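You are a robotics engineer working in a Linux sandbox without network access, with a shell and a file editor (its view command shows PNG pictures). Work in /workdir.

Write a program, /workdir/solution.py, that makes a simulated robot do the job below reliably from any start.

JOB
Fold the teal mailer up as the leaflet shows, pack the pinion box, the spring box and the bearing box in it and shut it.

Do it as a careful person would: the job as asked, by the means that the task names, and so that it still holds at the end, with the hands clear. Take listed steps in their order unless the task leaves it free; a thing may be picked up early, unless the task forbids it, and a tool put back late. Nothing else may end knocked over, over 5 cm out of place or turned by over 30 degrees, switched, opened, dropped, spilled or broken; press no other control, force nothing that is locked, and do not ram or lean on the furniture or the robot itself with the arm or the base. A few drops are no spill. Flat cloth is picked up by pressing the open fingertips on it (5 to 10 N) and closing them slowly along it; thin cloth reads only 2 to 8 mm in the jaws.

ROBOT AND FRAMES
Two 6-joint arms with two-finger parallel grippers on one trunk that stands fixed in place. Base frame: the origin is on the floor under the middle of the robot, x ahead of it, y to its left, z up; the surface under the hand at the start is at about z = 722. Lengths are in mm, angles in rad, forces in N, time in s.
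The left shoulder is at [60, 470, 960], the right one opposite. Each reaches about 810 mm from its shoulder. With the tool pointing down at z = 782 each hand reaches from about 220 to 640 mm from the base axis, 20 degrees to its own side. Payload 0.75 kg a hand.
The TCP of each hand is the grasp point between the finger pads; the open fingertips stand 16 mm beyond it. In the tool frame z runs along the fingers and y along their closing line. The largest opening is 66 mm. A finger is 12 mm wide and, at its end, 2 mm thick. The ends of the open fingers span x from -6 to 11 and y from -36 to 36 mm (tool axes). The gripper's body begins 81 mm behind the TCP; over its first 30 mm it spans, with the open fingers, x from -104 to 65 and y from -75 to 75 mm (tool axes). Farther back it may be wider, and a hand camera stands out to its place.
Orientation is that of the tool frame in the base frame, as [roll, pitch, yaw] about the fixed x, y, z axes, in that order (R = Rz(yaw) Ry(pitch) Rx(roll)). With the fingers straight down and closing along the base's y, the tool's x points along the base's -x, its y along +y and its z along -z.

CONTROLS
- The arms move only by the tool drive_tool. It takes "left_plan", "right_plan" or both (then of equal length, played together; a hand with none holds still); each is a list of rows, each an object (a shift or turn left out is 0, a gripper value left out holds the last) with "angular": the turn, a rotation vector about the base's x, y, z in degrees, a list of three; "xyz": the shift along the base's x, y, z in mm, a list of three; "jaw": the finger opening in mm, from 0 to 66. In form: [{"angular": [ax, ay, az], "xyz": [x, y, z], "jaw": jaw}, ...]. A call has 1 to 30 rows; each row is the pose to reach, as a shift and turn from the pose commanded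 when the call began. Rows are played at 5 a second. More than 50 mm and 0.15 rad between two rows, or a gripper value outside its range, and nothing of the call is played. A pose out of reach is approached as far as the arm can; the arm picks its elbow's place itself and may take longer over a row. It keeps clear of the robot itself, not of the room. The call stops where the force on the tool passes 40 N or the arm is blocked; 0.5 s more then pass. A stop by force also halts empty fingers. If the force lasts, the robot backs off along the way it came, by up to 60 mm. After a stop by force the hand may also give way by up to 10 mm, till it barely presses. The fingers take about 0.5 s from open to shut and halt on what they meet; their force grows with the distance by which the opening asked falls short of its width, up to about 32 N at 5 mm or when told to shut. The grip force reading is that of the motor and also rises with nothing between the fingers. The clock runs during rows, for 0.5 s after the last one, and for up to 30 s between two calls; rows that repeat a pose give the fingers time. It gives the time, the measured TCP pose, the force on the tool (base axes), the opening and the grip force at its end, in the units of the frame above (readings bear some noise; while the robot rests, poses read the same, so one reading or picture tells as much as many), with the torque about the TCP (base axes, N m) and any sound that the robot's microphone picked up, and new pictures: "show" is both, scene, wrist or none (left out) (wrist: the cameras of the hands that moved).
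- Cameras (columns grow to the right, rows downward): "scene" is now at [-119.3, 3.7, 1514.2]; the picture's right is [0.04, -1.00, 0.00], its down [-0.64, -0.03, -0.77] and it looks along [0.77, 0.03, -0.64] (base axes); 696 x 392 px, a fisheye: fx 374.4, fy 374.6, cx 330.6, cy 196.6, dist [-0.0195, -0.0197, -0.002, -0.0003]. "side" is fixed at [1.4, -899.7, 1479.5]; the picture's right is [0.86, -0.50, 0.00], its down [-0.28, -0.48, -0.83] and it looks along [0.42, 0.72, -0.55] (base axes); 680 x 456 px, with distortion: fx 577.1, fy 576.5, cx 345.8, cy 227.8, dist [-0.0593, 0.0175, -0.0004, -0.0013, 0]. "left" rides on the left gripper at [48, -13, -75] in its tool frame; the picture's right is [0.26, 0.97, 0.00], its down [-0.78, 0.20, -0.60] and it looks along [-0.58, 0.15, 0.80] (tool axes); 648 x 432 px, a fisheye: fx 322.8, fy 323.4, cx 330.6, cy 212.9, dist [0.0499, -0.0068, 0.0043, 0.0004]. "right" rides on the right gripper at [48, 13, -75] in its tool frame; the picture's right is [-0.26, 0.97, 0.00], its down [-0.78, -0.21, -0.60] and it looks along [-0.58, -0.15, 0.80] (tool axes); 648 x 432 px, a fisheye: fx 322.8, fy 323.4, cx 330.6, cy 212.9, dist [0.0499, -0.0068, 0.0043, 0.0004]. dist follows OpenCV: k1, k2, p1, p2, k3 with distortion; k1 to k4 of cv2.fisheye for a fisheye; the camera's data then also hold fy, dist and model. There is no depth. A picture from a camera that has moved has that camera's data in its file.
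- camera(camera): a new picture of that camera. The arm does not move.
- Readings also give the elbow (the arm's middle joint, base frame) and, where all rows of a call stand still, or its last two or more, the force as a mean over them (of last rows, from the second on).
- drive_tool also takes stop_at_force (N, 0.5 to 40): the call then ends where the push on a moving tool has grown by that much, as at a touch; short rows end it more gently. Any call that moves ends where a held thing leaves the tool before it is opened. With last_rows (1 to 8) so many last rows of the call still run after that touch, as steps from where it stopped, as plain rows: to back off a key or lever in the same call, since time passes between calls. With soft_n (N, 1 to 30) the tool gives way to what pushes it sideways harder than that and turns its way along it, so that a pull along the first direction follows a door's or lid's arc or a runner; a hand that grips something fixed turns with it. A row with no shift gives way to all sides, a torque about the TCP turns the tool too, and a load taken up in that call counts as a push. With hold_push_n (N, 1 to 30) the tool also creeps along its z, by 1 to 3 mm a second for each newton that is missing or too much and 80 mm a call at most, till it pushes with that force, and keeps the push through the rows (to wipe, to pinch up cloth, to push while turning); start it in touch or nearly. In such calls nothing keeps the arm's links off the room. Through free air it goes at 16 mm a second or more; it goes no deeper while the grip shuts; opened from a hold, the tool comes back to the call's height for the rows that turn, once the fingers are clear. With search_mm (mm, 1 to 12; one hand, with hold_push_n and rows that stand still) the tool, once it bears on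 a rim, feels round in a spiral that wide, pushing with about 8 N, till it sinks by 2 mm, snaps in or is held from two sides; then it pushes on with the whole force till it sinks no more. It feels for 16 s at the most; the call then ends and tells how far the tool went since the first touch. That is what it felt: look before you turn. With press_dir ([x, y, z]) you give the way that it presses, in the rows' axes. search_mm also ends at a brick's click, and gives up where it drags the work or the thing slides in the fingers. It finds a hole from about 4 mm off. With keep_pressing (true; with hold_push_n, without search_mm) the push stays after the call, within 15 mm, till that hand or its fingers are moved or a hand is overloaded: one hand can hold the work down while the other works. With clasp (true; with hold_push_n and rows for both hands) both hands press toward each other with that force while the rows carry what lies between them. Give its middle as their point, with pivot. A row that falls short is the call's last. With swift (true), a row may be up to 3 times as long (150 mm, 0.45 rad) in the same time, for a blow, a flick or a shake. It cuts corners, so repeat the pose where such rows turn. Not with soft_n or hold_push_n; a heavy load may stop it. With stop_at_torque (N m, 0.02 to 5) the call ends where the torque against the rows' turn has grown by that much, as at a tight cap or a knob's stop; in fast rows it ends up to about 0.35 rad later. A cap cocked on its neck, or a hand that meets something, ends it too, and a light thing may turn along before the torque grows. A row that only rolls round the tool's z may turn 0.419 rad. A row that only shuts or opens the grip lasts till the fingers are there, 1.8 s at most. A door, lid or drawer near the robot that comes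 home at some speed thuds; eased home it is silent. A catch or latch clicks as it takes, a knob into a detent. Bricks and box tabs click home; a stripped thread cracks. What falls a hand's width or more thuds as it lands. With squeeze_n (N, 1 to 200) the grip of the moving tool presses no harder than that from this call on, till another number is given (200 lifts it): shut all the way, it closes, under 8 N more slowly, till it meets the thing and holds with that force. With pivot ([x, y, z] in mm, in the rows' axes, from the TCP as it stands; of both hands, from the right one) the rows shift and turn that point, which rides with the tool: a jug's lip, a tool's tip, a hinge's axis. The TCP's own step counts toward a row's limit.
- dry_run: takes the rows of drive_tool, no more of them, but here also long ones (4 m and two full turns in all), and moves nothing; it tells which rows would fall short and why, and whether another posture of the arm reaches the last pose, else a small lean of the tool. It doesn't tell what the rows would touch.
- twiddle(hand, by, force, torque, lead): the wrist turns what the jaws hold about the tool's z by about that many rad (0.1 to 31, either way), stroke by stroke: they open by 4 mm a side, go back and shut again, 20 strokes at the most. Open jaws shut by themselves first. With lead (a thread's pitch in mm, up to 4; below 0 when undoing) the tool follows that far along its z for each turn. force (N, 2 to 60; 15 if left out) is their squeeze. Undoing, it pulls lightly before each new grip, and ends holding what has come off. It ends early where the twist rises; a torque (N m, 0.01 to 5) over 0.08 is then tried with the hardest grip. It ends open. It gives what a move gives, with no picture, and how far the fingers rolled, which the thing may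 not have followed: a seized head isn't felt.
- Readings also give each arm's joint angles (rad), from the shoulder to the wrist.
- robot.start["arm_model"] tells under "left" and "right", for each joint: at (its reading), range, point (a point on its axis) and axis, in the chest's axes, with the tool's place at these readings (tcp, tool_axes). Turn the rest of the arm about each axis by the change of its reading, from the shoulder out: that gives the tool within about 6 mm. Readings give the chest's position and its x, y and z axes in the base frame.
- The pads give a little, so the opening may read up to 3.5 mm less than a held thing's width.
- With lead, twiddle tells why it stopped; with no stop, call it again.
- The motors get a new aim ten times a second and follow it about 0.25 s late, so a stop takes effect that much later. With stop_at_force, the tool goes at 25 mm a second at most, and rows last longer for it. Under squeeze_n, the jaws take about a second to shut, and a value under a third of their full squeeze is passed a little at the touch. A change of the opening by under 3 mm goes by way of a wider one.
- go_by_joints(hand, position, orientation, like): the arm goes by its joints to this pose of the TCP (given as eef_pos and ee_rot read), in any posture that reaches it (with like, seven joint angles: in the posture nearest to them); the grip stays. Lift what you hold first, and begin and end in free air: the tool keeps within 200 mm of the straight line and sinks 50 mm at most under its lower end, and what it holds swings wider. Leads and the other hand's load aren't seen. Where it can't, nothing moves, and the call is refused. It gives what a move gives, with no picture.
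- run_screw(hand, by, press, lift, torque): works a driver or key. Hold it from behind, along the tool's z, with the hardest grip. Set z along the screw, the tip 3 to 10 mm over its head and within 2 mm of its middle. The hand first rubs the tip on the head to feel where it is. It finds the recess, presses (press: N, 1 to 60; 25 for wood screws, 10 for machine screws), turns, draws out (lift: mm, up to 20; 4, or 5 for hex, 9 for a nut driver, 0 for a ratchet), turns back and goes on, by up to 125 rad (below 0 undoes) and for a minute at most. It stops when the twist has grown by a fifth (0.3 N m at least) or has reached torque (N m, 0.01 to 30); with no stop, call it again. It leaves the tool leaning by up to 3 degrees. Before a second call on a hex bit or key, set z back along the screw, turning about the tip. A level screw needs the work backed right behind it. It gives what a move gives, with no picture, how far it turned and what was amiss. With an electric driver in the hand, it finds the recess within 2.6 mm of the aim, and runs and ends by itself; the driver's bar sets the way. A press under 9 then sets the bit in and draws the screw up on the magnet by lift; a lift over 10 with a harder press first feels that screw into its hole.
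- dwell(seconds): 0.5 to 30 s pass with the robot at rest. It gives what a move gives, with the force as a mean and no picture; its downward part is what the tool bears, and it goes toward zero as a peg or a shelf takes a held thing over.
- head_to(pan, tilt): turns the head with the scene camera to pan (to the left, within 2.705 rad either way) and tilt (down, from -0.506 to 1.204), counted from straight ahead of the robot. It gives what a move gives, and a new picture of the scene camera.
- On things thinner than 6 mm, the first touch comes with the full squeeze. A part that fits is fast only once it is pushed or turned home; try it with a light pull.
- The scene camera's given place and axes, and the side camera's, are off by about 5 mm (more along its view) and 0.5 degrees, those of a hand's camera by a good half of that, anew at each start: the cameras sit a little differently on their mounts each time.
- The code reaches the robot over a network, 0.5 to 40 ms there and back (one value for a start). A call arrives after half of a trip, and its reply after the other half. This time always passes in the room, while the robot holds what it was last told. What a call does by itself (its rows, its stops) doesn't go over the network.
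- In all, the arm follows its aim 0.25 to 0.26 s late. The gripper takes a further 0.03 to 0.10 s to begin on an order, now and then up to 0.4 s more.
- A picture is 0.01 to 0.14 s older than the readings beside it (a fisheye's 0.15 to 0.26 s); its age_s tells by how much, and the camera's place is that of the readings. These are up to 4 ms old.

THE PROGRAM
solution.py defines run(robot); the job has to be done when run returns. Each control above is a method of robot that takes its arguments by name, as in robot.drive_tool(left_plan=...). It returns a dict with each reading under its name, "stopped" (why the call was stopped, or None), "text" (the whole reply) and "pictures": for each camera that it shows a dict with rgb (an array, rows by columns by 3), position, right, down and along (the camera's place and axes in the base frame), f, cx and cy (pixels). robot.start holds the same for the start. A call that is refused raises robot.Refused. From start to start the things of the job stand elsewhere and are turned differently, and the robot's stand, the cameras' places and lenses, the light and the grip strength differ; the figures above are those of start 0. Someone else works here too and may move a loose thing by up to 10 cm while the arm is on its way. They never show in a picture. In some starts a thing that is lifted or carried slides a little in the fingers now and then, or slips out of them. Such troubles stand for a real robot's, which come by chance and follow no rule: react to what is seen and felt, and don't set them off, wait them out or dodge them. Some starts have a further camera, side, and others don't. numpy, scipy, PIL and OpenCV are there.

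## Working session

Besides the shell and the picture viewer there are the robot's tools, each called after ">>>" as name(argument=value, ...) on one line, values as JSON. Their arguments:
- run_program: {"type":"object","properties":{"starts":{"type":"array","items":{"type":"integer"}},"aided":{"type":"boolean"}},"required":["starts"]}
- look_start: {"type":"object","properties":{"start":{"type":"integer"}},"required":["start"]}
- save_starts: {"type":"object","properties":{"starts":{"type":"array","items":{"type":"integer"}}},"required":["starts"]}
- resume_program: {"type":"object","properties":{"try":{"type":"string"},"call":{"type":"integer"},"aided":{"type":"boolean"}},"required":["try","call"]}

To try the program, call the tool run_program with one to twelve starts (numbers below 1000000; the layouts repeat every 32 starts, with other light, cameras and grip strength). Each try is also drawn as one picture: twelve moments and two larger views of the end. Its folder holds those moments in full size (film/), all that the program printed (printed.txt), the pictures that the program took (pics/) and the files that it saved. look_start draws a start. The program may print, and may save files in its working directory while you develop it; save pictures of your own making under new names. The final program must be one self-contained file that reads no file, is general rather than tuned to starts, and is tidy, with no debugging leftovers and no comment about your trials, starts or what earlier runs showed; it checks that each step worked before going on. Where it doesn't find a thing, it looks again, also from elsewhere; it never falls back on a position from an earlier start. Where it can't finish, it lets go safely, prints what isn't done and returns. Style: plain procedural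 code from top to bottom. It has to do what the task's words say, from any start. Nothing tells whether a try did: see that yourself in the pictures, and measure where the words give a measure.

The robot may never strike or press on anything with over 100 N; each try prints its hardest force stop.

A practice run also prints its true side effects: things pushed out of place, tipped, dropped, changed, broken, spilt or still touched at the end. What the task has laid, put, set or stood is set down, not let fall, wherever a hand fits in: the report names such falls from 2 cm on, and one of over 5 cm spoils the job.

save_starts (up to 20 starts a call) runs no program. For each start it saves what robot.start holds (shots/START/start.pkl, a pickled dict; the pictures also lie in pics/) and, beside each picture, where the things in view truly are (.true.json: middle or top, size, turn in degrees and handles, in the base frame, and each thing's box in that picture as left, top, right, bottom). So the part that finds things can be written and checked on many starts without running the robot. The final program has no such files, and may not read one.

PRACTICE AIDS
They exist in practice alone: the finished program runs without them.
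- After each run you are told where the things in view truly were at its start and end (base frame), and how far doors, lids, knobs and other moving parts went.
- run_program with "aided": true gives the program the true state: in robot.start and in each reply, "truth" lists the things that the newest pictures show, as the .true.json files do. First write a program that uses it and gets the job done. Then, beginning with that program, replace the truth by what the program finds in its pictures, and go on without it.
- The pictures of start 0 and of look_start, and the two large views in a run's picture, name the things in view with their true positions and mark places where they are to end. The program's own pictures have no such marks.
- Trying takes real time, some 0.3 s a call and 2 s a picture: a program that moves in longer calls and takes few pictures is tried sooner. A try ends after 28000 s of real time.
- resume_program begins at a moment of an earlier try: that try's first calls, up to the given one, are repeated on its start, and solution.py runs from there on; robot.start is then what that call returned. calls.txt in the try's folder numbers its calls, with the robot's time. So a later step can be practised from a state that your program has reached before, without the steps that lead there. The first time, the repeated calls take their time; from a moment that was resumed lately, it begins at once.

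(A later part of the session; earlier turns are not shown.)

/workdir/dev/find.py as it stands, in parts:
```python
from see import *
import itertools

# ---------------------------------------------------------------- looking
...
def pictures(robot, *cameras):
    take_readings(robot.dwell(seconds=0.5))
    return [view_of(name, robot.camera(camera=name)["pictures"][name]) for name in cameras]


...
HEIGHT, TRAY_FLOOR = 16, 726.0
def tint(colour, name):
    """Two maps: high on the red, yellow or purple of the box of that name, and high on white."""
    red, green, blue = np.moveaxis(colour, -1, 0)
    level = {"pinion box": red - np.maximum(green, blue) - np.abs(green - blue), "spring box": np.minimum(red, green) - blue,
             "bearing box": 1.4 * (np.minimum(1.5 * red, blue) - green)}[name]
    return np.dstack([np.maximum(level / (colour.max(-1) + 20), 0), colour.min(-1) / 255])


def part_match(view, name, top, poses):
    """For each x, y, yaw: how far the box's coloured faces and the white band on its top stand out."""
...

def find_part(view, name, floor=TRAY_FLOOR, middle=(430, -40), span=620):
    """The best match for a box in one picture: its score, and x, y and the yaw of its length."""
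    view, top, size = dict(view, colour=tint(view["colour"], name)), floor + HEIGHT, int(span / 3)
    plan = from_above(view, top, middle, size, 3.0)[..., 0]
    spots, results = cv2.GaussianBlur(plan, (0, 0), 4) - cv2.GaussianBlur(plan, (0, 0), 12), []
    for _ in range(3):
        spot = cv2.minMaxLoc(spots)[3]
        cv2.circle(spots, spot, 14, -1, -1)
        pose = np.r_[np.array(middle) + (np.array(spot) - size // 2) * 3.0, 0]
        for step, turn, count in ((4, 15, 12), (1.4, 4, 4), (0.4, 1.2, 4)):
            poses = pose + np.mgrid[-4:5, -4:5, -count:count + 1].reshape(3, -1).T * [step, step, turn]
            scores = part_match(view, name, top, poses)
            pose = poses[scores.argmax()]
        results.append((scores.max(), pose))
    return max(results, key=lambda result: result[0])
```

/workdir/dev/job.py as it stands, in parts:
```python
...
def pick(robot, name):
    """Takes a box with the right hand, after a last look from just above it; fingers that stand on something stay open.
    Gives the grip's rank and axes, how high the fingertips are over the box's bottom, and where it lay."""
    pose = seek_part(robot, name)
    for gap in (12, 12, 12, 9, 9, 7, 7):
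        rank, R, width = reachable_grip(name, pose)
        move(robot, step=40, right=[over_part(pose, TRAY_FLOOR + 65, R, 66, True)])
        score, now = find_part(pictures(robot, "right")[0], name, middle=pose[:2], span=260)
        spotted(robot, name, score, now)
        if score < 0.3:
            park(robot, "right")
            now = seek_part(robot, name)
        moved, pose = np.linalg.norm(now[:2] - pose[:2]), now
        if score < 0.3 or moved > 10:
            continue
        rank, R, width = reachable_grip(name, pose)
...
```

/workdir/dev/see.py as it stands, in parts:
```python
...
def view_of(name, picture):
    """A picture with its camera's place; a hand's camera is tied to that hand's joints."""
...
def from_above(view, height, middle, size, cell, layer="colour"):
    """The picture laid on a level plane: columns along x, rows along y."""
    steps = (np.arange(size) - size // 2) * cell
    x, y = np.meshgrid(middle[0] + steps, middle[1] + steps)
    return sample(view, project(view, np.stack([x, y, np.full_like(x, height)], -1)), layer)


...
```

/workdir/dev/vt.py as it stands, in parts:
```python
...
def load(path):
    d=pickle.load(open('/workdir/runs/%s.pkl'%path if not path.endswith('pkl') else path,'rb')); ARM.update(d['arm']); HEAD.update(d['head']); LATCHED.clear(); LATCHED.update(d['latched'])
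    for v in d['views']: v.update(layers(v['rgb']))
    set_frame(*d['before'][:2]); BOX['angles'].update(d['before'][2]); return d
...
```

View /tmp/m.png

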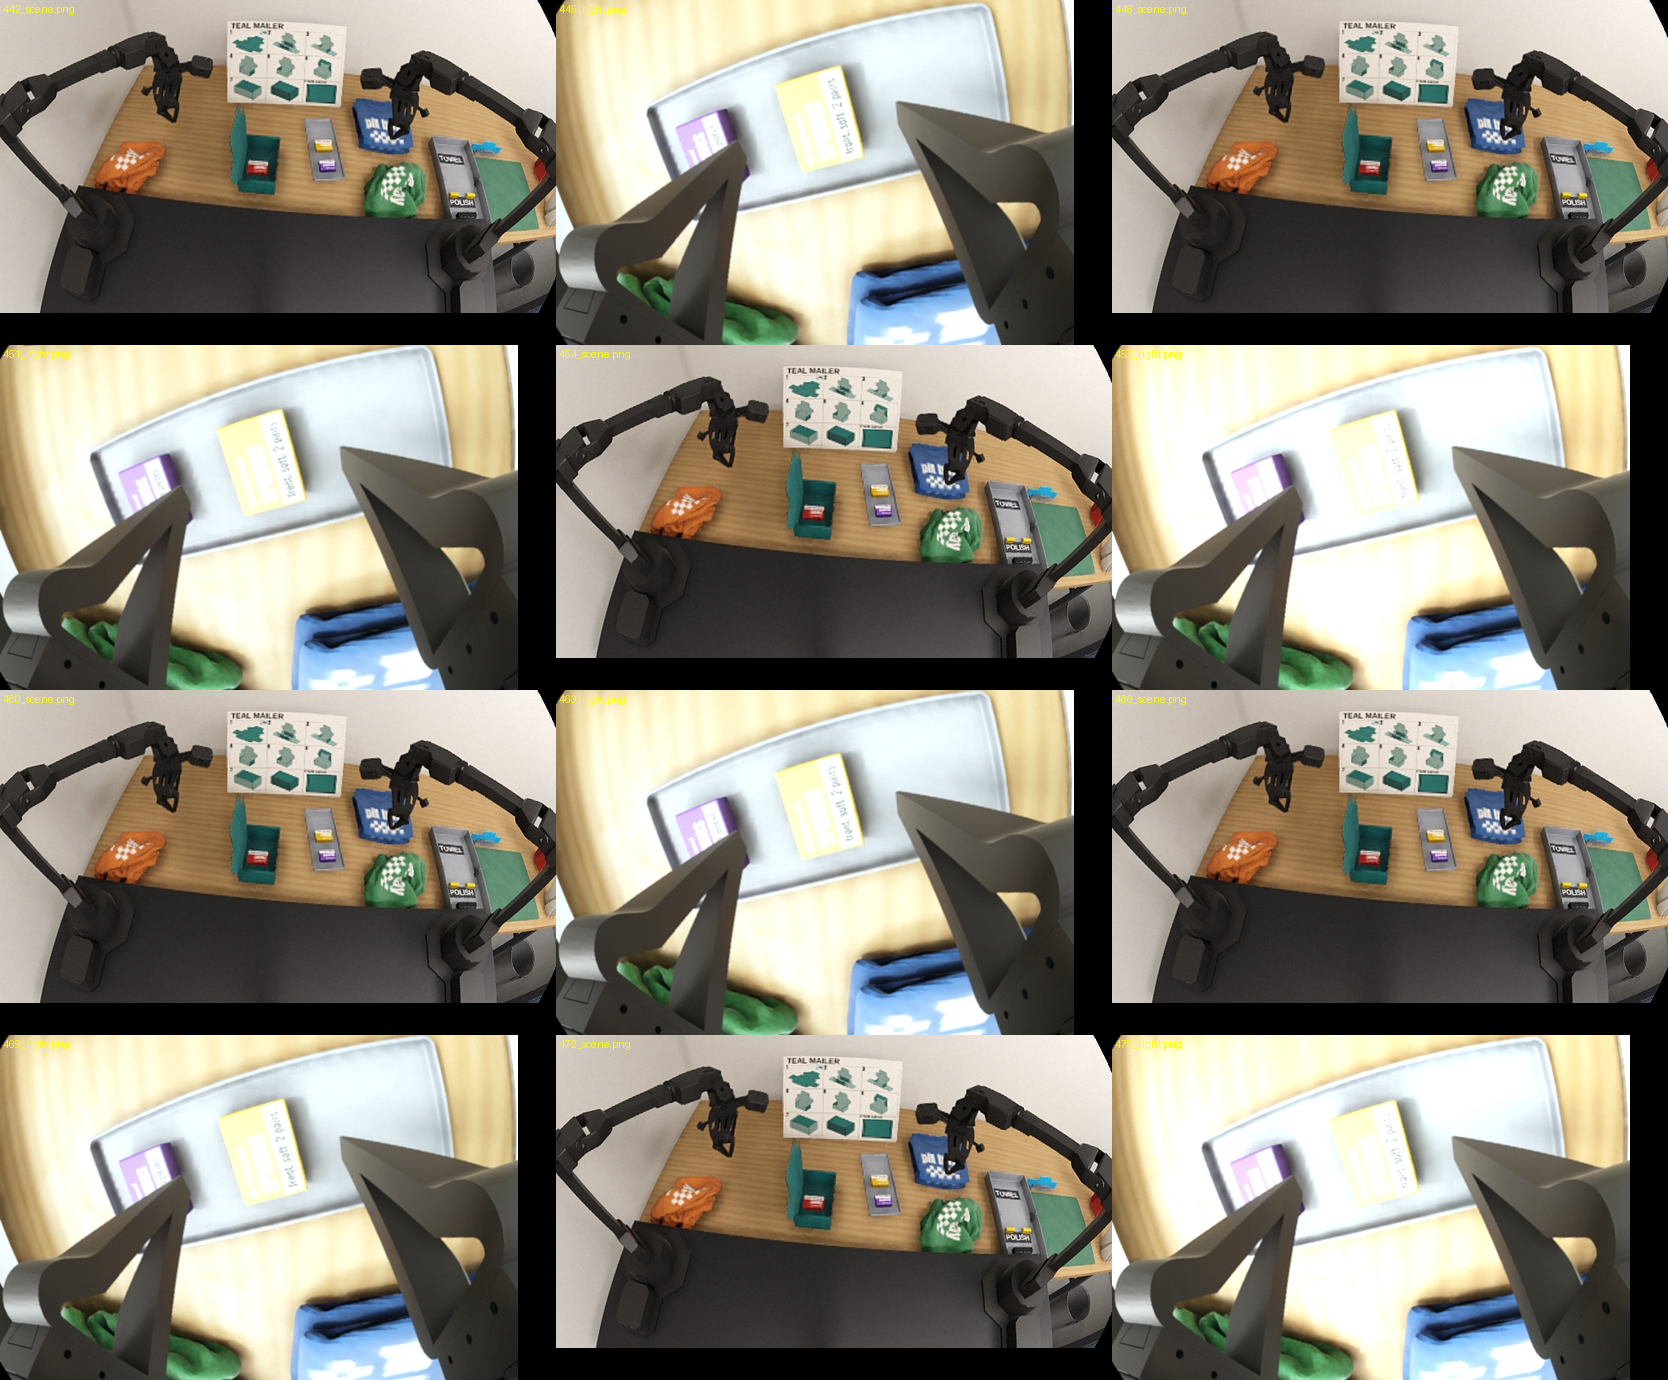

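```bash
cd /workdir && cat > /tmp/sc.py <<'E'
import sys,json,glob,os,numpy as np,cv2
sys.path.insert(0,'/workdir'); import solution as S
from multiprocessing import Pool
def view(f):
    d=json.load(open(f[:-4]+'.json')); d['rgb']=cv2.imread(f)[...,::-1]
    return S.view_of('x',d)
def job(a):
    f,z,span=a; v=view(f); p=v['at']; mid=p[:2]+v['axes'][:2,2]*(z-p[2])/v['axes'][2,2]
    if z>750: mid=np.array([365,85.])
    return f[5:].replace('/pics',''),[(n[:3],round(float(s),2),np.round(q,1).tolist()) for n in S.SIZES for s,q in [S.find_part(v,n,floor=726,middle=mid,span=span)]]
if __name__=='__main__':
    J=[]
    for d in sorted(glob.glob('runs/104_start*')+glob.glob('runs/102_start*')):
        n=0
        for f in sorted(glob.glob(d+'/pics/*_right.json')):
            j=json.load(open(f)); p=j['position']; k=int(os.path.basename(f).split('_')[0])
            if k>300 and p[1]<-30 and 850<p[2]<905 and j['along'][2]<-0.85 and n<(9 if '336' in d else 3): n+=1; J.append((f[:-5]+'.png',742,260))
    with Pool(os.cpu_count()) as P:
        for f,r in P.map(job,J): print(f,' | '.join('%s %.2f %s'%(n,s,q if '336' in f else '') for n,s,q in r))
E
nproc; time OMP_NUM_THREADS=1 timeout 200 python3 /tmp/sc.py
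```

```text
2
102_start224/425_right.png pin 0.48  | spr 0.43  | bea 0.35 
102_start224/449_right.png pin 0.04  | spr 0.44  | bea 0.53 
102_start224/475_right.png pin 0.04  | spr 0.20  | bea 0.53 
102_start225/406_right.png pin 0.58  | spr 0.52  | bea 0.10 
102_start225/429_right.png pin 0.02  | spr 0.52  | bea 0.54 
102_start225/454_right.png pin 0.03  | spr 0.21  | bea 0.56 
102_start226/412_right.png pin 0.39  | spr 0.40  | bea 0.09 
102_start226/441_right.png pin 0.01  | spr 0.31  | bea 0.48 
102_start226/466_right.png pin 0.02  | spr 0.26  | bea 0.44 
102_start228/436_right.png pin 0.48  | spr 0.60  | bea 0.02 
102_start228/459_right.png pin 0.01  | spr 0.51  | bea 0.64 
102_start228/482_right.png pin 0.01  | spr 0.22  | bea 0.54 
102_start239/440_right.png pin 0.53  | spr 0.49  | bea 0.29 
102_start239/443_right.png pin 0.52  | spr 0.57  | bea 0.75 
102_start239/467_right.png pin 0.01  | spr 0.49  | bea 0.46 
102_start241/413_right.png pin 0.45  | spr 0.37  | bea 0.29 
102_start241/420_right.png pin 0.44  | spr 0.43  | bea 0.29 
102_start241/423_right.png pin 0.49  | spr 0.58  | bea 0.73 
102_start246/415_right.png pin 0.53  | spr 0.56  | bea 0.41 
102_start246/437_right.png pin 0.01  | spr 0.59  | bea 0.63 
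102_start246/462_right.png pin 0.01  | spr 0.25  | bea 0.62 
102_start247/427_right.png pin 0.49  | spr 0.43  | bea 0.39 
102_start247/453_right.png pin 0.03  | spr 0.45  | bea 0.50 
102_start247/478_right.png pin 0.03  | spr 0.24  | bea 0.58 
102_start248/440_right.png pin 0.52  | spr 0.51  | bea 0.30 
102_start248/464_right.png pin 0.00  | spr 0.47  | bea 0.49 
102_start248/490_right.png pin 0.00  | spr 0.26  | bea 0.54 
102_start251/449_right.png pin 0.53  | spr 0.48  | bea 0.35 
102_start251/474_right.png pin 0.03  | spr 0.51  | bea 0.56 
102_start251/494_right.png pin 0.05  | spr 0.18  | bea 0.58 
102_start253/414_right.png pin 0.34  | spr 0.38  | bea 0.42 
102_start253/439_right.png pin 0.01  | spr 0.34  | bea 0.41 
102_start253/480_right.png pin 0.01  | spr 0.22  | bea 0.50 
102_start255/446_right.png pin 0.59  | spr 0.47  | bea 0.40 
102_start255/470_right.png pin 0.02  | spr 0.53  | bea 0.57 
102_start255/494_right.png pin 0.02  | spr 0.24  | bea 0.61 
104_start241/441_right.png pin 0.48  | spr 0.45  | bea 0.32 
104_start241/465_right.png pin 0.01  | spr 0.48  | bea 0.47 
104_start241/490_right.png pin 0.01  | spr 0.18  | bea 0.49 
104_start323/407_right.png pin 0.48  | spr 0.42  | bea 0.31 
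104_start323/436_right.png pin 0.03  | spr 0.43  | bea 0.44 
104_start323/464_right.png pin 0.05  | spr 0.18  | bea 0.53 
104_start325/431_right.png pin 0.49  | spr 0.39  | bea 0.30 
104_start325/454_right.png pin 0.02  | spr 0.38  | bea 0.41 
104_start325/475_right.png pin 0.02  | spr 0.23  | bea 0.62 
104_start326/407_right.png pin 0.59  | spr 0.54  | bea 0.36 
104_start326/434_right.png pin 0.01  | spr 0.57  | bea 0.56 
104_start326/461_right.png pin 0.02  | spr 0.23  | bea 0.61 
104_start327/444_right.png pin 0.47  | spr 0.47  | bea 0.35 
104_start327/470_right.png pin 0.04  | spr 0.49  | bea 0.69 
104_start327/500_right.png pin 0.06  | spr 0.24  | bea 0.46 
104_start328/443_right.png pin 0.53  | spr 0.52  | bea 0.30 
104_start328/468_right.png pin 0.05  | spr 0.51  | bea 0.70 
104_start328/490_right.png pin 0.05  | spr 0.19  | bea 0.54 
104_start330/470_right.png pin 0.40  | spr 0.46  | bea 0.00 
104_start330/497_right.png pin 0.01  | spr 0.44  | bea 0.50 
104_start330/523_right.png pin 0.02  | spr 0.22  | bea 0.52 
104_start332/415_right.png pin 0.49  | spr 0.54  | bea 0.32 
104_start332/443_right.png pin 0.02  | spr 0.43  | bea 0.57 
104_start332/470_right.png pin 0.01  | spr 0.22  | bea 0.60 
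104_start336/421_right.png pin 0.50 [546.7, -106.0, 98.2] | spr 0.21 [614.9, -64.0, -181.2] | bea 0.37 [394.5, -130.2, 95.8]
104_start336/445_right.png pin 0.01 [517.8, -219.6, 150.0] | spr 0.25 [397.4, -250.6, 161.0] | bea 0.22 [387.4, -107.2, 101.0]
104_start336/451_right.png pin 0.02 [502.5, -229.9, -178.8] | spr 0.25 [397.5, -250.1, 162.2] | bea 0.24 [386.5, -107.9, 102.6]
104_start336/457_right.png pin 0.01 [500.6, -209.3, 162.0] | spr 0.28 [398.6, -250.7, 162.6] | bea 0.17 [380.0, -116.7, 27.0]
104_start336/463_right.png pin 0.02 [532.6, -218.1, -178.8] | spr 0.25 [397.8, -250.1, 162.2] | bea 0.24 [386.6, -108.1, 103.8]
104_start336/469_right.png pin 0.02 [530.1, -228.7, -178.8] | spr 0.25 [398.1, -249.5, 162.2] | bea 0.24 [386.7, -107.9, 103.8]
104_start336/475_right.png pin 0.01 [521.1, -219.8, 150.0] | spr 0.28 [398.7, -250.4, 162.2] | bea 0.19 [380.1, -116.4, 27.0]
104_start336/481_right.png pin 0.01 [513.2, -218.2, -178.8] | spr 0.25 [397.6, -250.2, 161.0] | bea 0.26 [386.4, -108.2, 103.8]
104_start336/492_right.png pin 0.01 [521.5, -218.9, -147.6] | spr 0.26 [399.7, -250.7, 162.6] | bea 0.19 [379.7, -116.7, 28.2]
104_start338/401_right.png pin 0.42  | spr 0.52  | bea 0.00 
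104_start338/428_right.png pin 0.01  | spr 0.40  | bea 0.60 
104_start338/454_right.png pin 0.01  | spr 0.26  | bea 0.59 
104_start340/453_right.png pin 0.46  | spr 0.37  | bea 0.55 
104_start340/479_right.png pin 0.02  | spr 0.48  | bea 0.36 
104_start340/519_right.png pin 0.03  | spr 0.24  | bea 0.54 
104_start345/447_right.png pin 0.44  | spr 0.50  | bea 0.44 
104_start345/475_right.png pin 0.01  | spr 0.53  | bea 0.44 
104_start345/499_right.png pin 0.01  | spr 0.20  | bea 0.46 
real	0m20.072s
user	0m37.168s
sys	0m1.304s
```

```bash
cd /workdir && cat > /tmp/sc2.py <<'E'
import sys,json,glob,os,numpy as np,cv2
sys.path.insert(0,'/workdir'); sys.path.insert(0,'/tmp'); import solution as S
from sc import view
from multiprocessing import Pool
def gam(v):
    m=np.median(v['colour'].mean(-1)[v['hidden']==0])/255
    g=np.clip(np.log(0.75)/np.log(min(m,0.99)),1,3)
    return dict(v,colour=255*(v['colour']/255)**np.float32(g)),g
def job(a):
    f,name,mid=a; v=view(f); w,g=gam(v)
    if mid is None:
        p=v['at']; mid=S.find_part(v,name,middle=p[:2]+v['axes'][:2,2]*(742-p[2])/v['axes'][2,2],span=260)[1][:2]
    out='%s %s g%.1f'%(f[5:].replace('/pics',''),name[:3],g)
    for u in (v,w):
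        s,q=S.find_part(u,name,middle=mid+[3,-3],span=60); out+=' | %.2f %s'%(s,np.round(q-np.r_[mid,0],1))
    for off in ([29,3],[-80,0],[80,0],[0,25]):
        s,q=S.find_part(w,name,middle=mid+off,span=60); out+=' | %.2f d%.0f'%(s,np.linalg.norm(q[:2]-mid))
    return out
if __name__=='__main__':
    J=[('runs/104_start336/pics/%d_right.png'%k,'spring box',np.array([468.,-116])) for k in (445,451,457,463,469,475,481,492,498,504)]
    for d,ks in (('102_start226',(412,441,466)),('102_start253',(414,439,480)),('104_start340',(453,479,519)),('104_start326',(407,434,461)),('104_start325',(431,454,475))):
        J+=[('runs/%s/pics/%d_right.png'%(d,k),n,None) for k,n in zip(ks,S.SIZES)]
    with Pool(2) as P: print('\n'.join(P.map(job,J)))
E
OMP_NUM_THREADS=1 timeout 200 python3 /tmp/sc2.py
```

```text
104_start336/445_right.png spr g2.4 | 0.34 [-1.6 -1.  99.4] | 0.65 [-1.6 -1.  99.4] | 0.44 d8 | 0.11 d102 | 0.13 d124 | 0.43 d8
104_start336/451_right.png spr g2.5 | 0.24 [ -0.4 -10.   99.4] | 0.45 [-0.4 -9.8 99.4] | 0.44 d8 | 0.11 d42 | 0.13 d123 | 0.65 d2
104_start336/457_right.png spr g3.0 | 0.17 [ -1.   -1.  -80.2] | 0.35 [ -0.8  -1.  -80.2] | 0.35 d50 | 0.09 d62 | 0.15 d53 | 0.35 d50
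104_start336/463_right.png spr g2.6 | 0.23 [-0.4 -9.6 99.4] | 0.45 [-0.4 -9.6 99.8] | 0.45 d8 | 0.12 d42 | 0.15 d51 | 0.66 d2
104_start336/469_right.png spr g2.6 | 0.33 [-1.6 -0.6 99.4] | 0.65 [-1.6 -0.6 99.4] | 0.45 d8 | 0.11 d41 | 0.13 d123 | 0.65 d2
104_start336/475_right.png spr g3.0 | 0.18 [ -0.6  -1.  -80.2] | 0.36 [-3.2  7.4 98.2] | 0.39 d10 | 0.10 d100 | 0.14 d123 | 0.57 d2
104_start336/481_right.png spr g2.0 | 0.35 [-1.6 -1.  99.4] | 0.60 [-2.  -1.  99.4] | 0.41 d8 | 0.10 d42 | 0.13 d51 | 0.60 d2
104_start336/492_right.png spr g3.0 | 0.21 [-0.4 -8.4 99.4] | 0.46 [-0.4 -9.4 99.4] | 0.46 d8 | 0.11 d41 | 0.21 d113 | 0.67 d2
104_start336/498_right.png spr g2.0 | 0.35 [-1.6 -1.  99.4] | 0.58 [-1.6 -1.  99.4] | 0.40 d8 | 0.10 d92 | 0.11 d43 | 0.58 d2
104_start336/504_right.png spr g3.0 | 0.18 [ -1.   -0.4 -80.2] | 0.37 [-3.2  7.8 98.2] | 0.40 d10 | 0.11 d101 | 0.23 d115 | 0.59 d2
102_start226/412_right.png pin g1.0 | 0.39 [  0.2   0.  -91.6] | 0.39 [  0.2   0.  -91.6] | 0.39 d0 | 0.03 d54 | 0.13 d47 | 0.39 d0
102_start226/441_right.png spr g1.0 | 0.31 [  0.    0.  -92.8] | 0.31 [  0.    0.  -92.8] | 0.31 d0 | 0.12 d116 | 0.15 d129 | 0.21 d3
102_start226/466_right.png bea g1.3 | 0.44 [  0.    0.2 -92.4] | 0.53 [  0.    0.2 -92.4] | 0.53 d0 | 0.08 d41 | 0.19 d37 | 0.53 d0
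102_start253/414_right.png pin g1.9 | 0.35 [ -0.6   2.2 -71. ] | 0.56 [ -0.6   2.2 -71. ] | 0.56 d2 | 0.11 d60 | 0.20 d40 | 0.54 d5
102_start253/439_right.png spr g3.0 | 0.33 [ -0.2   0.8 -71.4] | 0.64 [  0.   -0.2 -71. ] | 0.64 d0 | 0.37 d102 | 0.21 d35 | 0.64 d0
102_start253/480_right.png bea g2.6 | 0.50 [  0.    0.  -69.8] | 0.74 [  0.    0.2 -69.8] | 0.73 d0 | 0.14 d42 | 0.28 d27 | 0.74 d0
104_start340/453_right.png pin g1.0 | 0.45 [ -1.    3.4 -73.8] | 0.45 [ -1.    3.4 -73.8] | 0.46 d0 | 0.07 d52 | 0.15 d38 | 0.46 d0
104_start340/479_right.png spr g1.0 | 0.48 [  0.    0.  -73.8] | 0.48 [  0.    0.  -73.8] | 0.49 d3 | 0.10 d63 | 0.21 d27 | 0.48 d0
104_start340/519_right.png bea g1.0 | 0.54 [ -0.    0.  -73.4] | 0.54 [ -0.    0.  -73.4] | 0.54 d0 | 0.13 d89 | 0.14 d40 | 0.54 d0
104_start326/407_right.png pin g1.0 | 0.51 [  0.    1.8 -90. ] | 0.51 [  0.    1.8 -90. ] | 0.47 d8 | 0.04 d60 | 0.15 d47 | 0.44 d9
104_start326/434_right.png spr g1.0 | 0.57 [  0.    0.  -88.8] | 0.57 [  0.    0.  -88.8] | 0.42 d9 | 0.09 d74 | 0.13 d39 | 0.57 d0
104_start326/461_right.png bea g1.0 | 0.61 [  0.   -0.2 -88.8] | 0.61 [  0.   -0.2 -88.8] | 0.61 d0 | 0.08 d43 | 0.17 d36 | 0.61 d0
104_start325/431_right.png pin g1.1 | 0.49 [  0.    0.2 -86. ] | 0.53 [  0.    0.2 -86. ] | 0.43 d8 | 0.07 d54 | 0.17 d39 | 0.40 d9
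104_start325/454_right.png spr g2.2 | 0.38 [  0.   0. -86.] | 0.62 [  0.   0. -86.] | 0.48 d10 | 0.18 d63 | 0.22 d33 | 0.33 d48
104_start325/475_right.png bea g1.2 | 0.62 [  0.    0.2 -84.8] | 0.71 [  0.    0.2 -84.8] | 0.71 d0 | 0.10 d37 | 0.19 d36 | 0.71 d0
```

```bash
cd /workdir && cp dev/find.py old/find_104.py && cp dev/job.py old/job_104.py && python3 - <<'E'
s=open('dev/find.py').read()
i=s.index('def find_part('); j=s.index('    return max(results, key=lambda result: result[0])',i)
new='''def fit_part(view, name, top, start):
    """Moves a box's outline from a place to the best match nearby: its score, and x, y and the yaw of its length."""
    pose = np.r_[start, 0]
    for step, turn, count in ((4, 15, 12), (1.4, 4, 4), (0.4, 1.2, 4)):
        poses = pose + np.mgrid[-4:5, -4:5, -count:count + 1].reshape(3, -1).T * [step, step, turn]
        scores = part_match(view, name, top, poses)
        pose = poses[scores.argmax()]
    return scores.max(), pose


def check_part(view, name, expected):
    """The match for a box close to where it is expected; an overexposed picture is darkened first."""
    level = np.median(view["colour"].mean(-1)[view["hidden"] == 0]) / 255
    gamma = float(np.clip(np.log(0.75) / np.log(min(level, 0.99)), 1, 3))
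    view, top = dict(view, colour=tint(255 * (view["colour"] / 255) ** gamma, name)), TRAY_FLOOR + HEIGHT
    return fit_part(view, name, top, fit_part(view, name, top, expected)[1][:2])


def find_part(view, name, floor=TRAY_FLOOR, middle=(430, -40), span=620):
    """The best match for a box in a whole stretch of one picture."""
    view, top, size = dict(view, colour=tint(view["colour"], name)), floor + HEIGHT, int(span / 3)
    plan = from_above(view, top, middle, size, 3.0)[..., 0]
    spots, results = cv2.GaussianBlur(plan, (0, 0), 4) - cv2.GaussianBlur(plan, (0, 0), 12), []
    for _ in range(3):
        spot = cv2.minMaxLoc(spots)[3]
        cv2.circle(spots, spot, 14, -1, -1)
        results.append(fit_part(view, name, top, np.array(middle) + (np.array(spot) - size // 2) * 3.0))
'''
open('dev/find.py','w').write(s[:i]+new+s[j:])
s=open('dev/job.py').read()
a='score, now = find_part(pictures(robot, "right")[0], name, middle=pose[:2], span=260)'
assert s.count(a)==1
open('dev/job.py','w').write(s.replace(a,'score, now = check_part(pictures(robot, "right")[0], name, pose[:2])'))
E
python3 dev/build.py /tmp/cand.py && cat > /tmp/sc3.py <<'E'
import sys,json,glob,os,numpy as np,cv2
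sys.path.insert(0,'/tmp'); import cand as S
from multiprocessing import Pool
def view(f):
    d=json.load(open(f[:-4]+'.json')); d['rgb']=cv2.imread(f)[...,::-1]
    return S.view_of('x',d)
def job(a):
    f,name,mid=a; v=view(f); s0,ref=0,np.r_[468.,-116,98]
    if mid is None:
        p=v['at']; s0,ref=S.find_part(v,name,middle=p[:2]+v['axes'][:2,2]*(742-p[2])/v['axes'][2,2],span=260)
    out='%s %s old %.2f'%(f[5:].replace('/pics','').replace('_right.png',''),name[:3],s0)
    for off in ([4,-4],[-6,5],[29,3],[-29,3],[-60,0],[60,0]):
        s,q=S.check_part(v,name,ref[:2]+off); out+=' | %.2f d%.0f a%.0f'%(s,np.linalg.norm(q[:2]-ref[:2]),(q[2]-ref[2]+90)%180-90)
    return out
if __name__=='__main__':
    J=[('runs/104_start336/pics/%d_right.png'%k,'spring box',1) for k in (445,451,457,463,469,475,481,492,498,504)]
    for d in sorted(glob.glob('runs/104_start*')+glob.glob('runs/102_start22*')+glob.glob('runs/102_start25*')):
        if '336' in d: continue
        fs=[]
        for f in sorted(glob.glob(d+'/pics/*_right.json')):
            j=json.load(open(f)); p=j['position']; k=int(os.path.basename(f).split('_')[0])
            if k>300 and p[1]<-30 and 850<p[2]<905 and j['along'][2]<-0.85: fs.append(f[:-5]+'.png')
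        if len(fs)==3: J+=[(f,n,None) for f,n in zip(fs,S.SIZES)]
    with Pool(2) as P: print('\n'.join(P.map(job,J)))
E
OMP_NUM_THREADS=1 timeout 200 python3 /tmp/sc3.py
```

```text
1488 lines
104_start336/445 spr old 0.00 | 0.65 d2 a1 | 0.65 d2 a1 | 0.14 d41 a-83 | 0.65 d2 a1 | 0.09 d91 a-66 | 0.12 d71 a65
104_start336/451 spr old 0.00 | 0.65 d2 a1 | 0.65 d2 a1 | 0.23 d47 a-8 | 0.65 d2 a1 | 0.08 d80 a-38 | 0.11 d72 a65
104_start336/457 spr old 0.00 | 0.35 d1 a2 | 0.51 d2 a1 | 0.17 d43 a-90 | 0.51 d2 a1 | 0.15 d68 a-66 | 0.17 d43 a-90
104_start336/463 spr old 0.00 | 0.66 d2 a1 | 0.66 d2 a1 | 0.24 d47 a-9 | 0.66 d2 a1 | 0.08 d92 a-84 | 0.11 d71 a67
104_start336/469 spr old 0.00 | 0.65 d2 a1 | 0.65 d2 a1 | 0.13 d29 a51 | 0.65 d2 a1 | 0.08 d80 a-38 | 0.11 d72 a67
104_start336/475 spr old 0.00 | 0.57 d2 a1 | 0.57 d2 a1 | 0.17 d43 a-90 | 0.57 d2 a1 | 0.09 d90 a62 | 0.16 d43 a89
104_start336/481 spr old 0.00 | 0.60 d2 a1 | 0.60 d2 a1 | 0.11 d48 a52 | 0.60 d2 a1 | 0.10 d92 a-83 | 0.11 d71 a66
104_start336/492 spr old 0.00 | 0.67 d2 a1 | 0.67 d2 a2 | 0.13 d47 a40 | 0.67 d2 a1 | 0.07 d91 a60 | 0.14 d43 a89
104_start336/498 spr old 0.00 | 0.58 d2 a1 | 0.57 d2 a1 | 0.12 d41 a-83 | 0.58 d2 a2 | 0.10 d92 a-83 | 0.11 d71 a67
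104_start336/504 spr old 0.00 | 0.58 d2 a2 | 0.58 d2 a1 | 0.27 d49 a-11 | 0.58 d2 a1 | 0.09 d90 a61 | 0.13 d72 a67
102_start224/425 pin old 0.48 | 0.57 d0 a0 | 0.57 d0 a0 | 0.25 d30 a1 | 0.57 d0 a0 | 0.09 d73 a-88 | 0.25 d30 a1
102_start224/449 spr old 0.44 | 0.52 d0 a0 | 0.52 d0 a0 | 0.22 d27 a1 | 0.52 d0 a0 | 0.09 d88 a-74 | 0.09 d83 a86
102_start224/475 bea old 0.53 | 0.69 d0 a0 | 0.69 d0 a0 | 0.65 d2 a1 | 0.69 d0 a0 | 0.12 d40 a43 | 0.14 d37 a69
102_start225/406 pin old 0.58 | 0.58 d0 a0 | 0.58 d0 a0 | 0.20 d30 a1 | 0.58 d0 a0 | 0.07 d53 a-89 | 0.20 d30 a1
102_start225/429 spr old 0.52 | 0.52 d0 a0 | 0.52 d0 a0 | 0.21 d27 a0 | 0.52 d0 a0 | 0.05 d39 a-37 | 0.18 d44 a-10
102_start225/454 bea old 0.56 | 0.56 d0 a0 | 0.56 d0 a0 | 0.42 d1 a-6 | 0.56 d0 a0 | 0.09 d28 a-84 | 0.25 d25 a-0
102_start226/412 pin old 0.39 | 0.39 d0 a0 | 0.39 d0 a0 | 0.18 d30 a0 | 0.39 d0 a0 | 0.03 d62 a2 | 0.18 d30 a1
102_start226/441 spr old 0.31 | 0.31 d0 a0 | 0.31 d0 a0 | 0.17 d10 a-1 | 0.31 d0 a0 | 0.03 d80 a-68 | 0.12 d32 a-68
102_start226/466 bea old 0.44 | 0.53 d0 a0 | 0.53 d0 a0 | 0.30 d8 a1 | 0.53 d0 a0 | 0.08 d41 a2 | 0.12 d37 a71
102_start228/436 pin old 0.48 | 0.49 d0 a0 | 0.49 d0 a0 | 0.25 d29 a-3 | 0.49 d0 a0 | 0.08 d54 a-51 | 0.25 d29 a-3
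102_start228/459 spr old 0.51 | 0.61 d0 a0 | 0.47 d11 a0 | 0.27 d27 a0 | 0.61 d0 a0 | 0.10 d89 a85 | 0.22 d70 a83
102_start228/482 bea old 0.54 | 0.70 d0 a0 | 0.70 d0 a0 | 0.70 d0 a1 | 0.70 d0 a0 | 0.16 d29 a-76 | 0.20 d31 a27
102_start251/449 pin old 0.53 | 0.53 d0 a0 | 0.53 d0 a0 | 0.20 d20 a-1 | 0.53 d0 a0 | 0.10 d62 a0 | 0.22 d29 a-4
102_start251/474 spr old 0.51 | 0.53 d0 a0 | 0.53 d0 a0 | 0.25 d27 a-2 | 0.53 d0 a0 | 0.07 d50 a-90 | 0.07 d76 a86
102_start251/494 bea old 0.58 | 0.62 d0 a0 | 0.62 d0 a0 | 0.33 d26 a0 | 0.62 d0 a0 | 0.08 d28 a81 | 0.33 d26 a0
102_start253/414 pin old 0.34 | 0.56 d3 a0 | 0.56 d2 a0 | 0.27 d35 a-1 | 0.56 d2 a0 | 0.11 d56 a-65 | 0.27 d35 a-0
102_start253/439 spr old 0.34 | 0.64 d0 a0 | 0.64 d0 a0 | 0.35 d26 a-2 | 0.64 d1 a0 | 0.28 d59 a-85 | 0.20 d34 a-7
102_start253/480 bea old 0.50 | 0.73 d0 a0 | 0.73 d0 a0 | 0.71 d1 a1 | 0.73 d0 a0 | 0.28 d34 a24 | 0.36 d24 a2
102_start255/446 pin old 0.59 | 0.59 d0 a0 | 0.59 d0 a0 | 0.59 d0 a0 | 0.59 d0 a0 | 0.04 d68 a-7 | 0.20 d29 a-3
102_start255/470 spr old 0.53 | 0.53 d0 a0 | 0.53 d0 a1 | 0.24 d26 a1 | 0.53 d0 a0 | 0.08 d48 a-89 | 0.19 d28 a-1
102_start255/494 bea old 0.61 | 0.61 d0 a0 | 0.61 d0 a0 | 0.30 d25 a0 | 0.61 d0 a0 | 0.08 d36 a0 | 0.30 d25 a0
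104_start241/441 pin old 0.48 | 0.48 d0 a0 | 0.48 d0 a-1 | 0.18 d30 a-3 | 0.48 d0 a0 | 0.03 d70 a-89 | 0.18 d30 a-3
104_start241/465 spr old 0.48 | 0.49 d0 a0 | 0.49 d0 a0 | 0.20 d27 a-1 | 0.49 d0 a0 | 0.09 d81 a-71 | 0.20 d27 a-1
104_start241/490 bea old 0.49 | 0.49 d0 a0 | 0.49 d0 a0 | 0.23 d25 a0 | 0.49 d0 a0 | 0.08 d33 a-44 | 0.01 d64 a78
104_start323/407 pin old 0.48 | 0.48 d0 a0 | 0.49 d0 a0 | 0.48 d0 a0 | 0.49 d0 a0 | 0.07 d69 a-49 | 0.21 d29 a0
104_start323/436 spr old 0.43 | 0.43 d0 a0 | 0.43 d0 a0 | 0.19 d27 a-1 | 0.43 d0 a0 | 0.06 d96 a-77 | 0.19 d27 a0
104_start323/464 bea old 0.53 | 0.53 d0 a0 | 0.53 d0 a0 | 0.28 d25 a1 | 0.53 d0 a0 | 0.09 d28 a-81 | 0.16 d37 a87
104_start326/407 pin old 0.59 | 0.59 d0 a0 | 0.59 d0 a0 | 0.22 d29 a-4 | 0.59 d0 a0 | 0.09 d37 a89 | 0.22 d29 a-2
104_start326/434 spr old 0.57 | 0.57 d0 a0 | 0.57 d0 a0 | 0.21 d26 a0 | 0.57 d0 a0 | 0.07 d34 a90 | 0.21 d26 a0
104_start326/461 bea old 0.61 | 0.61 d0 a0 | 0.61 d0 a0 | 0.54 d1 a2 | 0.61 d0 a0 | 0.09 d43 a90 | 0.02 d55 a64
104_start327/444 pin old 0.47 | 0.54 d0 a0 | 0.54 d0 a0 | 0.24 d30 a0 | 0.54 d0 a0 | 0.10 d62 a2 | 0.24 d30 a0
104_start327/470 spr old 0.49 | 0.53 d0 a0 | 0.53 d1 a-1 | 0.24 d27 a-4 | 0.53 d1 a-1 | 0.07 d49 a-90 | 0.08 d77 a-90
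104_start327/500 bea old 0.46 | 0.77 d0 a0 | 0.77 d0 a0 | 0.38 d26 a-0 | 0.77 d0 a0 | 0.12 d34 a-49 | 0.01 d62 a68
104_start328/443 pin old 0.53 | 0.54 d0 a0 | 0.54 d0 a0 | 0.24 d29 a1 | 0.54 d0 a0 | 0.10 d65 a2 | 0.24 d30 a1
104_start328/468 spr old 0.51 | 0.57 d0 a0 | 0.57 d0 a0 | 0.28 d27 a1 | 0.57 d0 a0 | 0.06 d94 a-75 | 0.08 d77 a-80
104_start328/490 bea old 0.54 | 0.54 d0 a0 | 0.54 d0 a0 | 0.51 d1 a1 | 0.54 d0 a0 | 0.08 d46 a-89 | 0.13 d37 a84
104_start330/470 pin old 0.40 | 0.48 d0 a1 | 0.48 d0 a0 | 0.22 d28 a-4 | 0.48 d0 a0 | 0.07 d66 a-79 | 0.22 d28 a-4
104_start330/497 spr old 0.44 | 0.71 d1 a-0 | 0.71 d0 a-0 | 0.30 d32 a-89 | 0.71 d0 a1 | 0.11 d84 a87 | 0.32 d26 a1
104_start330/523 bea old 0.52 | 0.77 d0 a0 | 0.77 d0 a0 | 0.77 d0 a0 | 0.77 d0 a0 | 0.18 d31 a37 | 0.00 d56 a85
104_start332/415 pin old 0.49 | 0.53 d0 a0 | 0.53 d0 a0 | 0.22 d29 a-1 | 0.52 d0 a0 | 0.07 d54 a-88 | 0.22 d29 a-1
104_start332/443 spr old 0.43 | 0.43 d0 a0 | 0.43 d0 a0 | 0.20 d26 a-1 | 0.43 d0 a0 | 0.03 d85 a-75 | 0.20 d26 a-1
104_start332/470 bea old 0.60 | 0.60 d0 a0 | 0.60 d0 a0 | 0.32 d2 a-8 | 0.60 d0 a0 | 0.11 d28 a-78 | 0.28 d25 a0
104_start338/401 pin old 0.42 | 0.58 d0 a0 | 0.58 d1 a-2 | 0.27 d29 a2 | 0.58 d0 a0 | 0.11 d55 a89 | 0.30 d36 a-2
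104_start338/428 spr old 0.40 | 0.70 d1 a0 | 0.71 d1 a0 | 0.42 d26 a3 | 0.71 d1 a0 | 0.11 d92 a75 | 0.32 d39 a0
104_start338/454 bea old 0.59 | 0.73 d0 a0 | 0.73 d0 a0 | 0.71 d1 a2 | 0.73 d0 a0 | 0.10 d45 a-89 | 0.23 d39 a90
104_start340/453 pin old 0.46 | 0.46 d0 a0 | 0.46 d0 a0 | 0.22 d29 a-1 | 0.46 d0 a0 | 0.10 d35 a38 | 0.22 d29 a-1
104_start340/479 spr old 0.48 | 0.49 d2 a0 | 0.49 d2 a0 | 0.23 d26 a-1 | 0.48 d2 a0 | 0.07 d47 a90 | 0.23 d26 a-1
104_start340/519 bea old 0.54 | 0.54 d0 a1 | 0.54 d0 a1 | 0.26 d23 a1 | 0.54 d0 a0 | 0.09 d50 a90 | 0.16 d35 a88
104_start345/447 pin old 0.44 | 0.49 d0 a0 | 0.48 d0 a0 | 0.22 d30 a-2 | 0.49 d2 a-1 | 0.05 d71 a-86 | 0.18 d27 a-85
104_start345/475 spr old 0.53 | 0.63 d0 a0 | 0.63 d0 a0 | 0.32 d27 a0 | 0.63 d0 a-0 | 0.08 d49 a-89 | 0.32 d27 a0
104_start345/499 bea old 0.46 | 0.80 d0 a0 | 0.80 d0 a0 | 0.42 d25 a2 | 0.79 d0 a0 | 0.13 d33 a-47 | 0.28 d36 a52
```

```bash
cd /workdir && python3 - <<'E'
s=open('dev/find.py').read()
a='''    return fit_part(view, name, top, fit_part(view, name, top, expected)[1][:2])
'''
b='''    results = [fit_part(view, name, top, expected + shift) for shift in itertools.product((-22, 0, 22), repeat=2)]
    return max(results, key=lambda result: result[0])
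'''
assert s.count(a)==1
s=s.replace(a,b)
if 'import itertools' not in s: s='import itertools\n'+s
open('dev/find.py','w').write(s)
E
python3 dev/build.py /tmp/cand.py && sed -i 's/for off in (\[4,-4\],\[-6,5\],\[29,3\],\[-29,3\],\[-60,0\],\[60,0\])/for off in ([-6,5],[29,3],[-29,3],[60,0])/' /tmp/sc3.py && time OMP_NUM_THREADS=1 timeout 200 python3 /tmp/sc3.py
```

```text
1489 lines
104_start336/445 spr old 0.00 | 0.65 d2 a1 | 0.65 d2 a1 | 0.65 d2 a1 | 0.21 d43 a-13
104_start336/451 spr old 0.00 | 0.65 d2 a1 | 0.65 d2 a1 | 0.65 d2 a1 | 0.26 d111 a-8
104_start336/457 spr old 0.00 | 0.51 d2 a1 | 0.51 d2 a1 | 0.51 d2 a1 | 0.30 d47 a-7
104_start336/463 spr old 0.00 | 0.66 d2 a1 | 0.66 d2 a1 | 0.66 d2 a1 | 0.28 d111 a-9
104_start336/469 spr old 0.00 | 0.65 d2 a1 | 0.65 d2 a1 | 0.65 d2 a1 | 0.28 d111 a-8
104_start336/475 spr old 0.00 | 0.57 d2 a1 | 0.57 d2 a1 | 0.57 d2 a1 | 0.30 d47 a-7
104_start336/481 spr old 0.00 | 0.60 d2 a1 | 0.60 d2 a1 | 0.60 d2 a1 | 0.24 d111 a-9
104_start336/492 spr old 0.00 | 0.67 d2 a1 | 0.67 d2 a1 | 0.67 d2 a1 | 0.31 d112 a-5
104_start336/498 spr old 0.00 | 0.58 d2 a2 | 0.58 d2 a1 | 0.58 d2 a1 | 0.22 d47 a-8
104_start336/504 spr old 0.00 | 0.58 d2 a1 | 0.58 d2 a1 | 0.59 d2 a1 | 0.33 d111 a-8
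102_start224/425 pin old 0.48 | 0.57 d0 a0 | 0.57 d0 a0 | 0.57 d0 a0 | 0.25 d30 a1
102_start224/449 spr old 0.44 | 0.52 d0 a0 | 0.52 d0 a0 | 0.52 d0 a0 | 0.22 d27 a1
102_start224/475 bea old 0.53 | 0.69 d0 a0 | 0.69 d0 a0 | 0.69 d0 a0 | 0.33 d24 a3
102_start225/406 pin old 0.58 | 0.58 d0 a0 | 0.58 d0 a0 | 0.58 d0 a0 | 0.20 d29 a-3
102_start225/429 spr old 0.52 | 0.52 d0 a0 | 0.52 d0 a0 | 0.52 d0 a0 | 0.21 d27 a-0
102_start225/454 bea old 0.56 | 0.56 d0 a-0 | 0.56 d0 a0 | 0.56 d0 a0 | 0.25 d25 a-1
102_start226/412 pin old 0.39 | 0.39 d0 a0 | 0.39 d0 a0 | 0.39 d0 a0 | 0.18 d30 a0
102_start226/441 spr old 0.31 | 0.31 d0 a0 | 0.31 d0 a0 | 0.31 d0 a0 | 0.15 d27 a0
102_start226/466 bea old 0.44 | 0.53 d0 a1 | 0.53 d0 a0 | 0.53 d0 a1 | 0.24 d25 a-0
102_start228/436 pin old 0.48 | 0.49 d0 a0 | 0.49 d0 a0 | 0.49 d0 a0 | 0.25 d29 a-3
102_start228/459 spr old 0.51 | 0.61 d0 a0 | 0.61 d0 a0 | 0.61 d0 a0 | 0.27 d27 a0
102_start228/482 bea old 0.54 | 0.70 d0 a0 | 0.70 d0 a0 | 0.70 d0 a0 | 0.32 d24 a1
102_start251/449 pin old 0.53 | 0.53 d0 a0 | 0.54 d0 a0 | 0.53 d0 a0 | 0.22 d29 a-4
102_start251/474 spr old 0.51 | 0.53 d0 a0 | 0.53 d0 a0 | 0.53 d0 a0 | 0.25 d27 a-2
102_start251/494 bea old 0.58 | 0.62 d0 a0 | 0.62 d0 a0 | 0.62 d0 a0 | 0.33 d26 a0
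102_start253/414 pin old 0.34 | 0.56 d2 a0 | 0.56 d2 a0 | 0.56 d2 a0 | 0.28 d27 a-5
102_start253/439 spr old 0.34 | 0.64 d0 a0 | 0.64 d0 a0 | 0.64 d0 a0 | 0.35 d41 a-10
102_start253/480 bea old 0.50 | 0.74 d0 a0 | 0.74 d0 a0 | 0.74 d0 a0 | 0.36 d24 a2
102_start255/446 pin old 0.59 | 0.59 d0 a0 | 0.59 d0 a0 | 0.59 d0 a0 | 0.20 d29 a-3
102_start255/470 spr old 0.53 | 0.53 d0 a1 | 0.53 d0 a0 | 0.53 d0 a0 | 0.24 d26 a0
102_start255/494 bea old 0.61 | 0.61 d0 a0 | 0.61 d0 a0 | 0.61 d0 a0 | 0.30 d25 a0
104_start241/441 pin old 0.48 | 0.48 d0 a0 | 0.48 d0 a0 | 0.48 d0 a0 | 0.18 d30 a-3
104_start241/465 spr old 0.48 | 0.49 d0 a0 | 0.49 d0 a0 | 0.49 d0 a0 | 0.20 d27 a-1
104_start241/490 bea old 0.49 | 0.49 d0 a0 | 0.49 d0 a0 | 0.49 d0 a0 | 0.23 d25 a0
104_start323/407 pin old 0.48 | 0.49 d0 a0 | 0.48 d0 a0 | 0.48 d0 a0 | 0.21 d30 a0
104_start323/436 spr old 0.43 | 0.43 d0 a0 | 0.43 d0 a0 | 0.43 d0 a0 | 0.19 d27 a-1
104_start323/464 bea old 0.53 | 0.53 d0 a0 | 0.53 d0 a0 | 0.53 d0 a0 | 0.28 d25 a1
104_start326/407 pin old 0.59 | 0.59 d0 a0 | 0.59 d0 a-1 | 0.59 d0 a-1 | 0.22 d29 a-4
104_start326/434 spr old 0.57 | 0.57 d0 a0 | 0.57 d0 a0 | 0.57 d0 a0 | 0.21 d26 a0
104_start326/461 bea old 0.61 | 0.61 d0 a0 | 0.61 d0 a0 | 0.61 d0 a0 | 0.28 d25 a0
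104_start327/444 pin old 0.47 | 0.54 d0 a0 | 0.54 d0 a0 | 0.54 d0 a0 | 0.24 d30 a0
104_start327/470 spr old 0.49 | 0.53 d1 a-1 | 0.53 d0 a0 | 0.53 d0 a0 | 0.24 d27 a-4
104_start327/500 bea old 0.46 | 0.77 d0 a-0 | 0.77 d0 a-0 | 0.77 d0 a0 | 0.38 d25 a-0
104_start328/443 pin old 0.53 | 0.54 d0 a0 | 0.54 d0 a0 | 0.54 d0 a0 | 0.24 d30 a1
104_start328/468 spr old 0.51 | 0.57 d0 a0 | 0.57 d0 a0 | 0.57 d0 a0 | 0.28 d27 a1
104_start328/490 bea old 0.54 | 0.54 d0 a0 | 0.54 d0 a0 | 0.54 d0 a0 | 0.25 d24 a1
104_start330/470 pin old 0.40 | 0.48 d0 a1 | 0.48 d0 a0 | 0.48 d0 a0 | 0.21 d29 a-2
104_start330/497 spr old 0.44 | 0.71 d0 a1 | 0.71 d0 a0 | 0.71 d0 a0 | 0.33 d42 a-10
104_start330/523 bea old 0.52 | 0.77 d0 a0 | 0.77 d0 a0 | 0.77 d0 a0 | 0.38 d24 a0
104_start332/415 pin old 0.49 | 0.53 d0 a0 | 0.53 d0 a0 | 0.53 d0 a0 | 0.22 d30 a-1
104_start332/443 spr old 0.43 | 0.43 d0 a0 | 0.43 d0 a0 | 0.43 d0 a0 | 0.20 d26 a-1
104_start332/470 bea old 0.60 | 0.60 d0 a0 | 0.60 d0 a0 | 0.60 d0 a0 | 0.28 d25 a0
104_start338/401 pin old 0.42 | 0.58 d0 a0 | 0.58 d0 a0 | 0.58 d0 a0 | 0.30 d35 a3
104_start338/428 spr old 0.40 | 0.71 d1 a0 | 0.71 d1 a0 | 0.71 d1 a0 | 0.42 d26 a3
104_start338/454 bea old 0.59 | 0.73 d0 a0 | 0.73 d0 a0 | 0.73 d0 a0 | 0.33 d24 a0
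104_start340/453 pin old 0.46 | 0.46 d0 a0 | 0.46 d0 a0 | 0.46 d0 a0 | 0.22 d29 a-1
104_start340/479 spr old 0.48 | 0.49 d2 a0 | 0.49 d3 a0 | 0.49 d2 a0 | 0.23 d26 a-1
104_start340/519 bea old 0.54 | 0.54 d0 a0 | 0.54 d0 a1 | 0.54 d0 a1 | 0.26 d23 a1
104_start345/447 pin old 0.44 | 0.49 d0 a0 | 0.49 d0 a0 | 0.48 d2 a-0 | 0.22 d35 a1
104_start345/475 spr old 0.53 | 0.63 d0 a-0 | 0.63 d0 a0 | 0.63 d0 a0 | 0.32 d27 a1
104_start345/499 bea old 0.46 | 0.80 d0 a0 | 0.80 d0 a0 | 0.80 d0 a0 | 0.42 d25 a1
real	0m53.340s
user	1m39.250s
sys	0m1.523s
```

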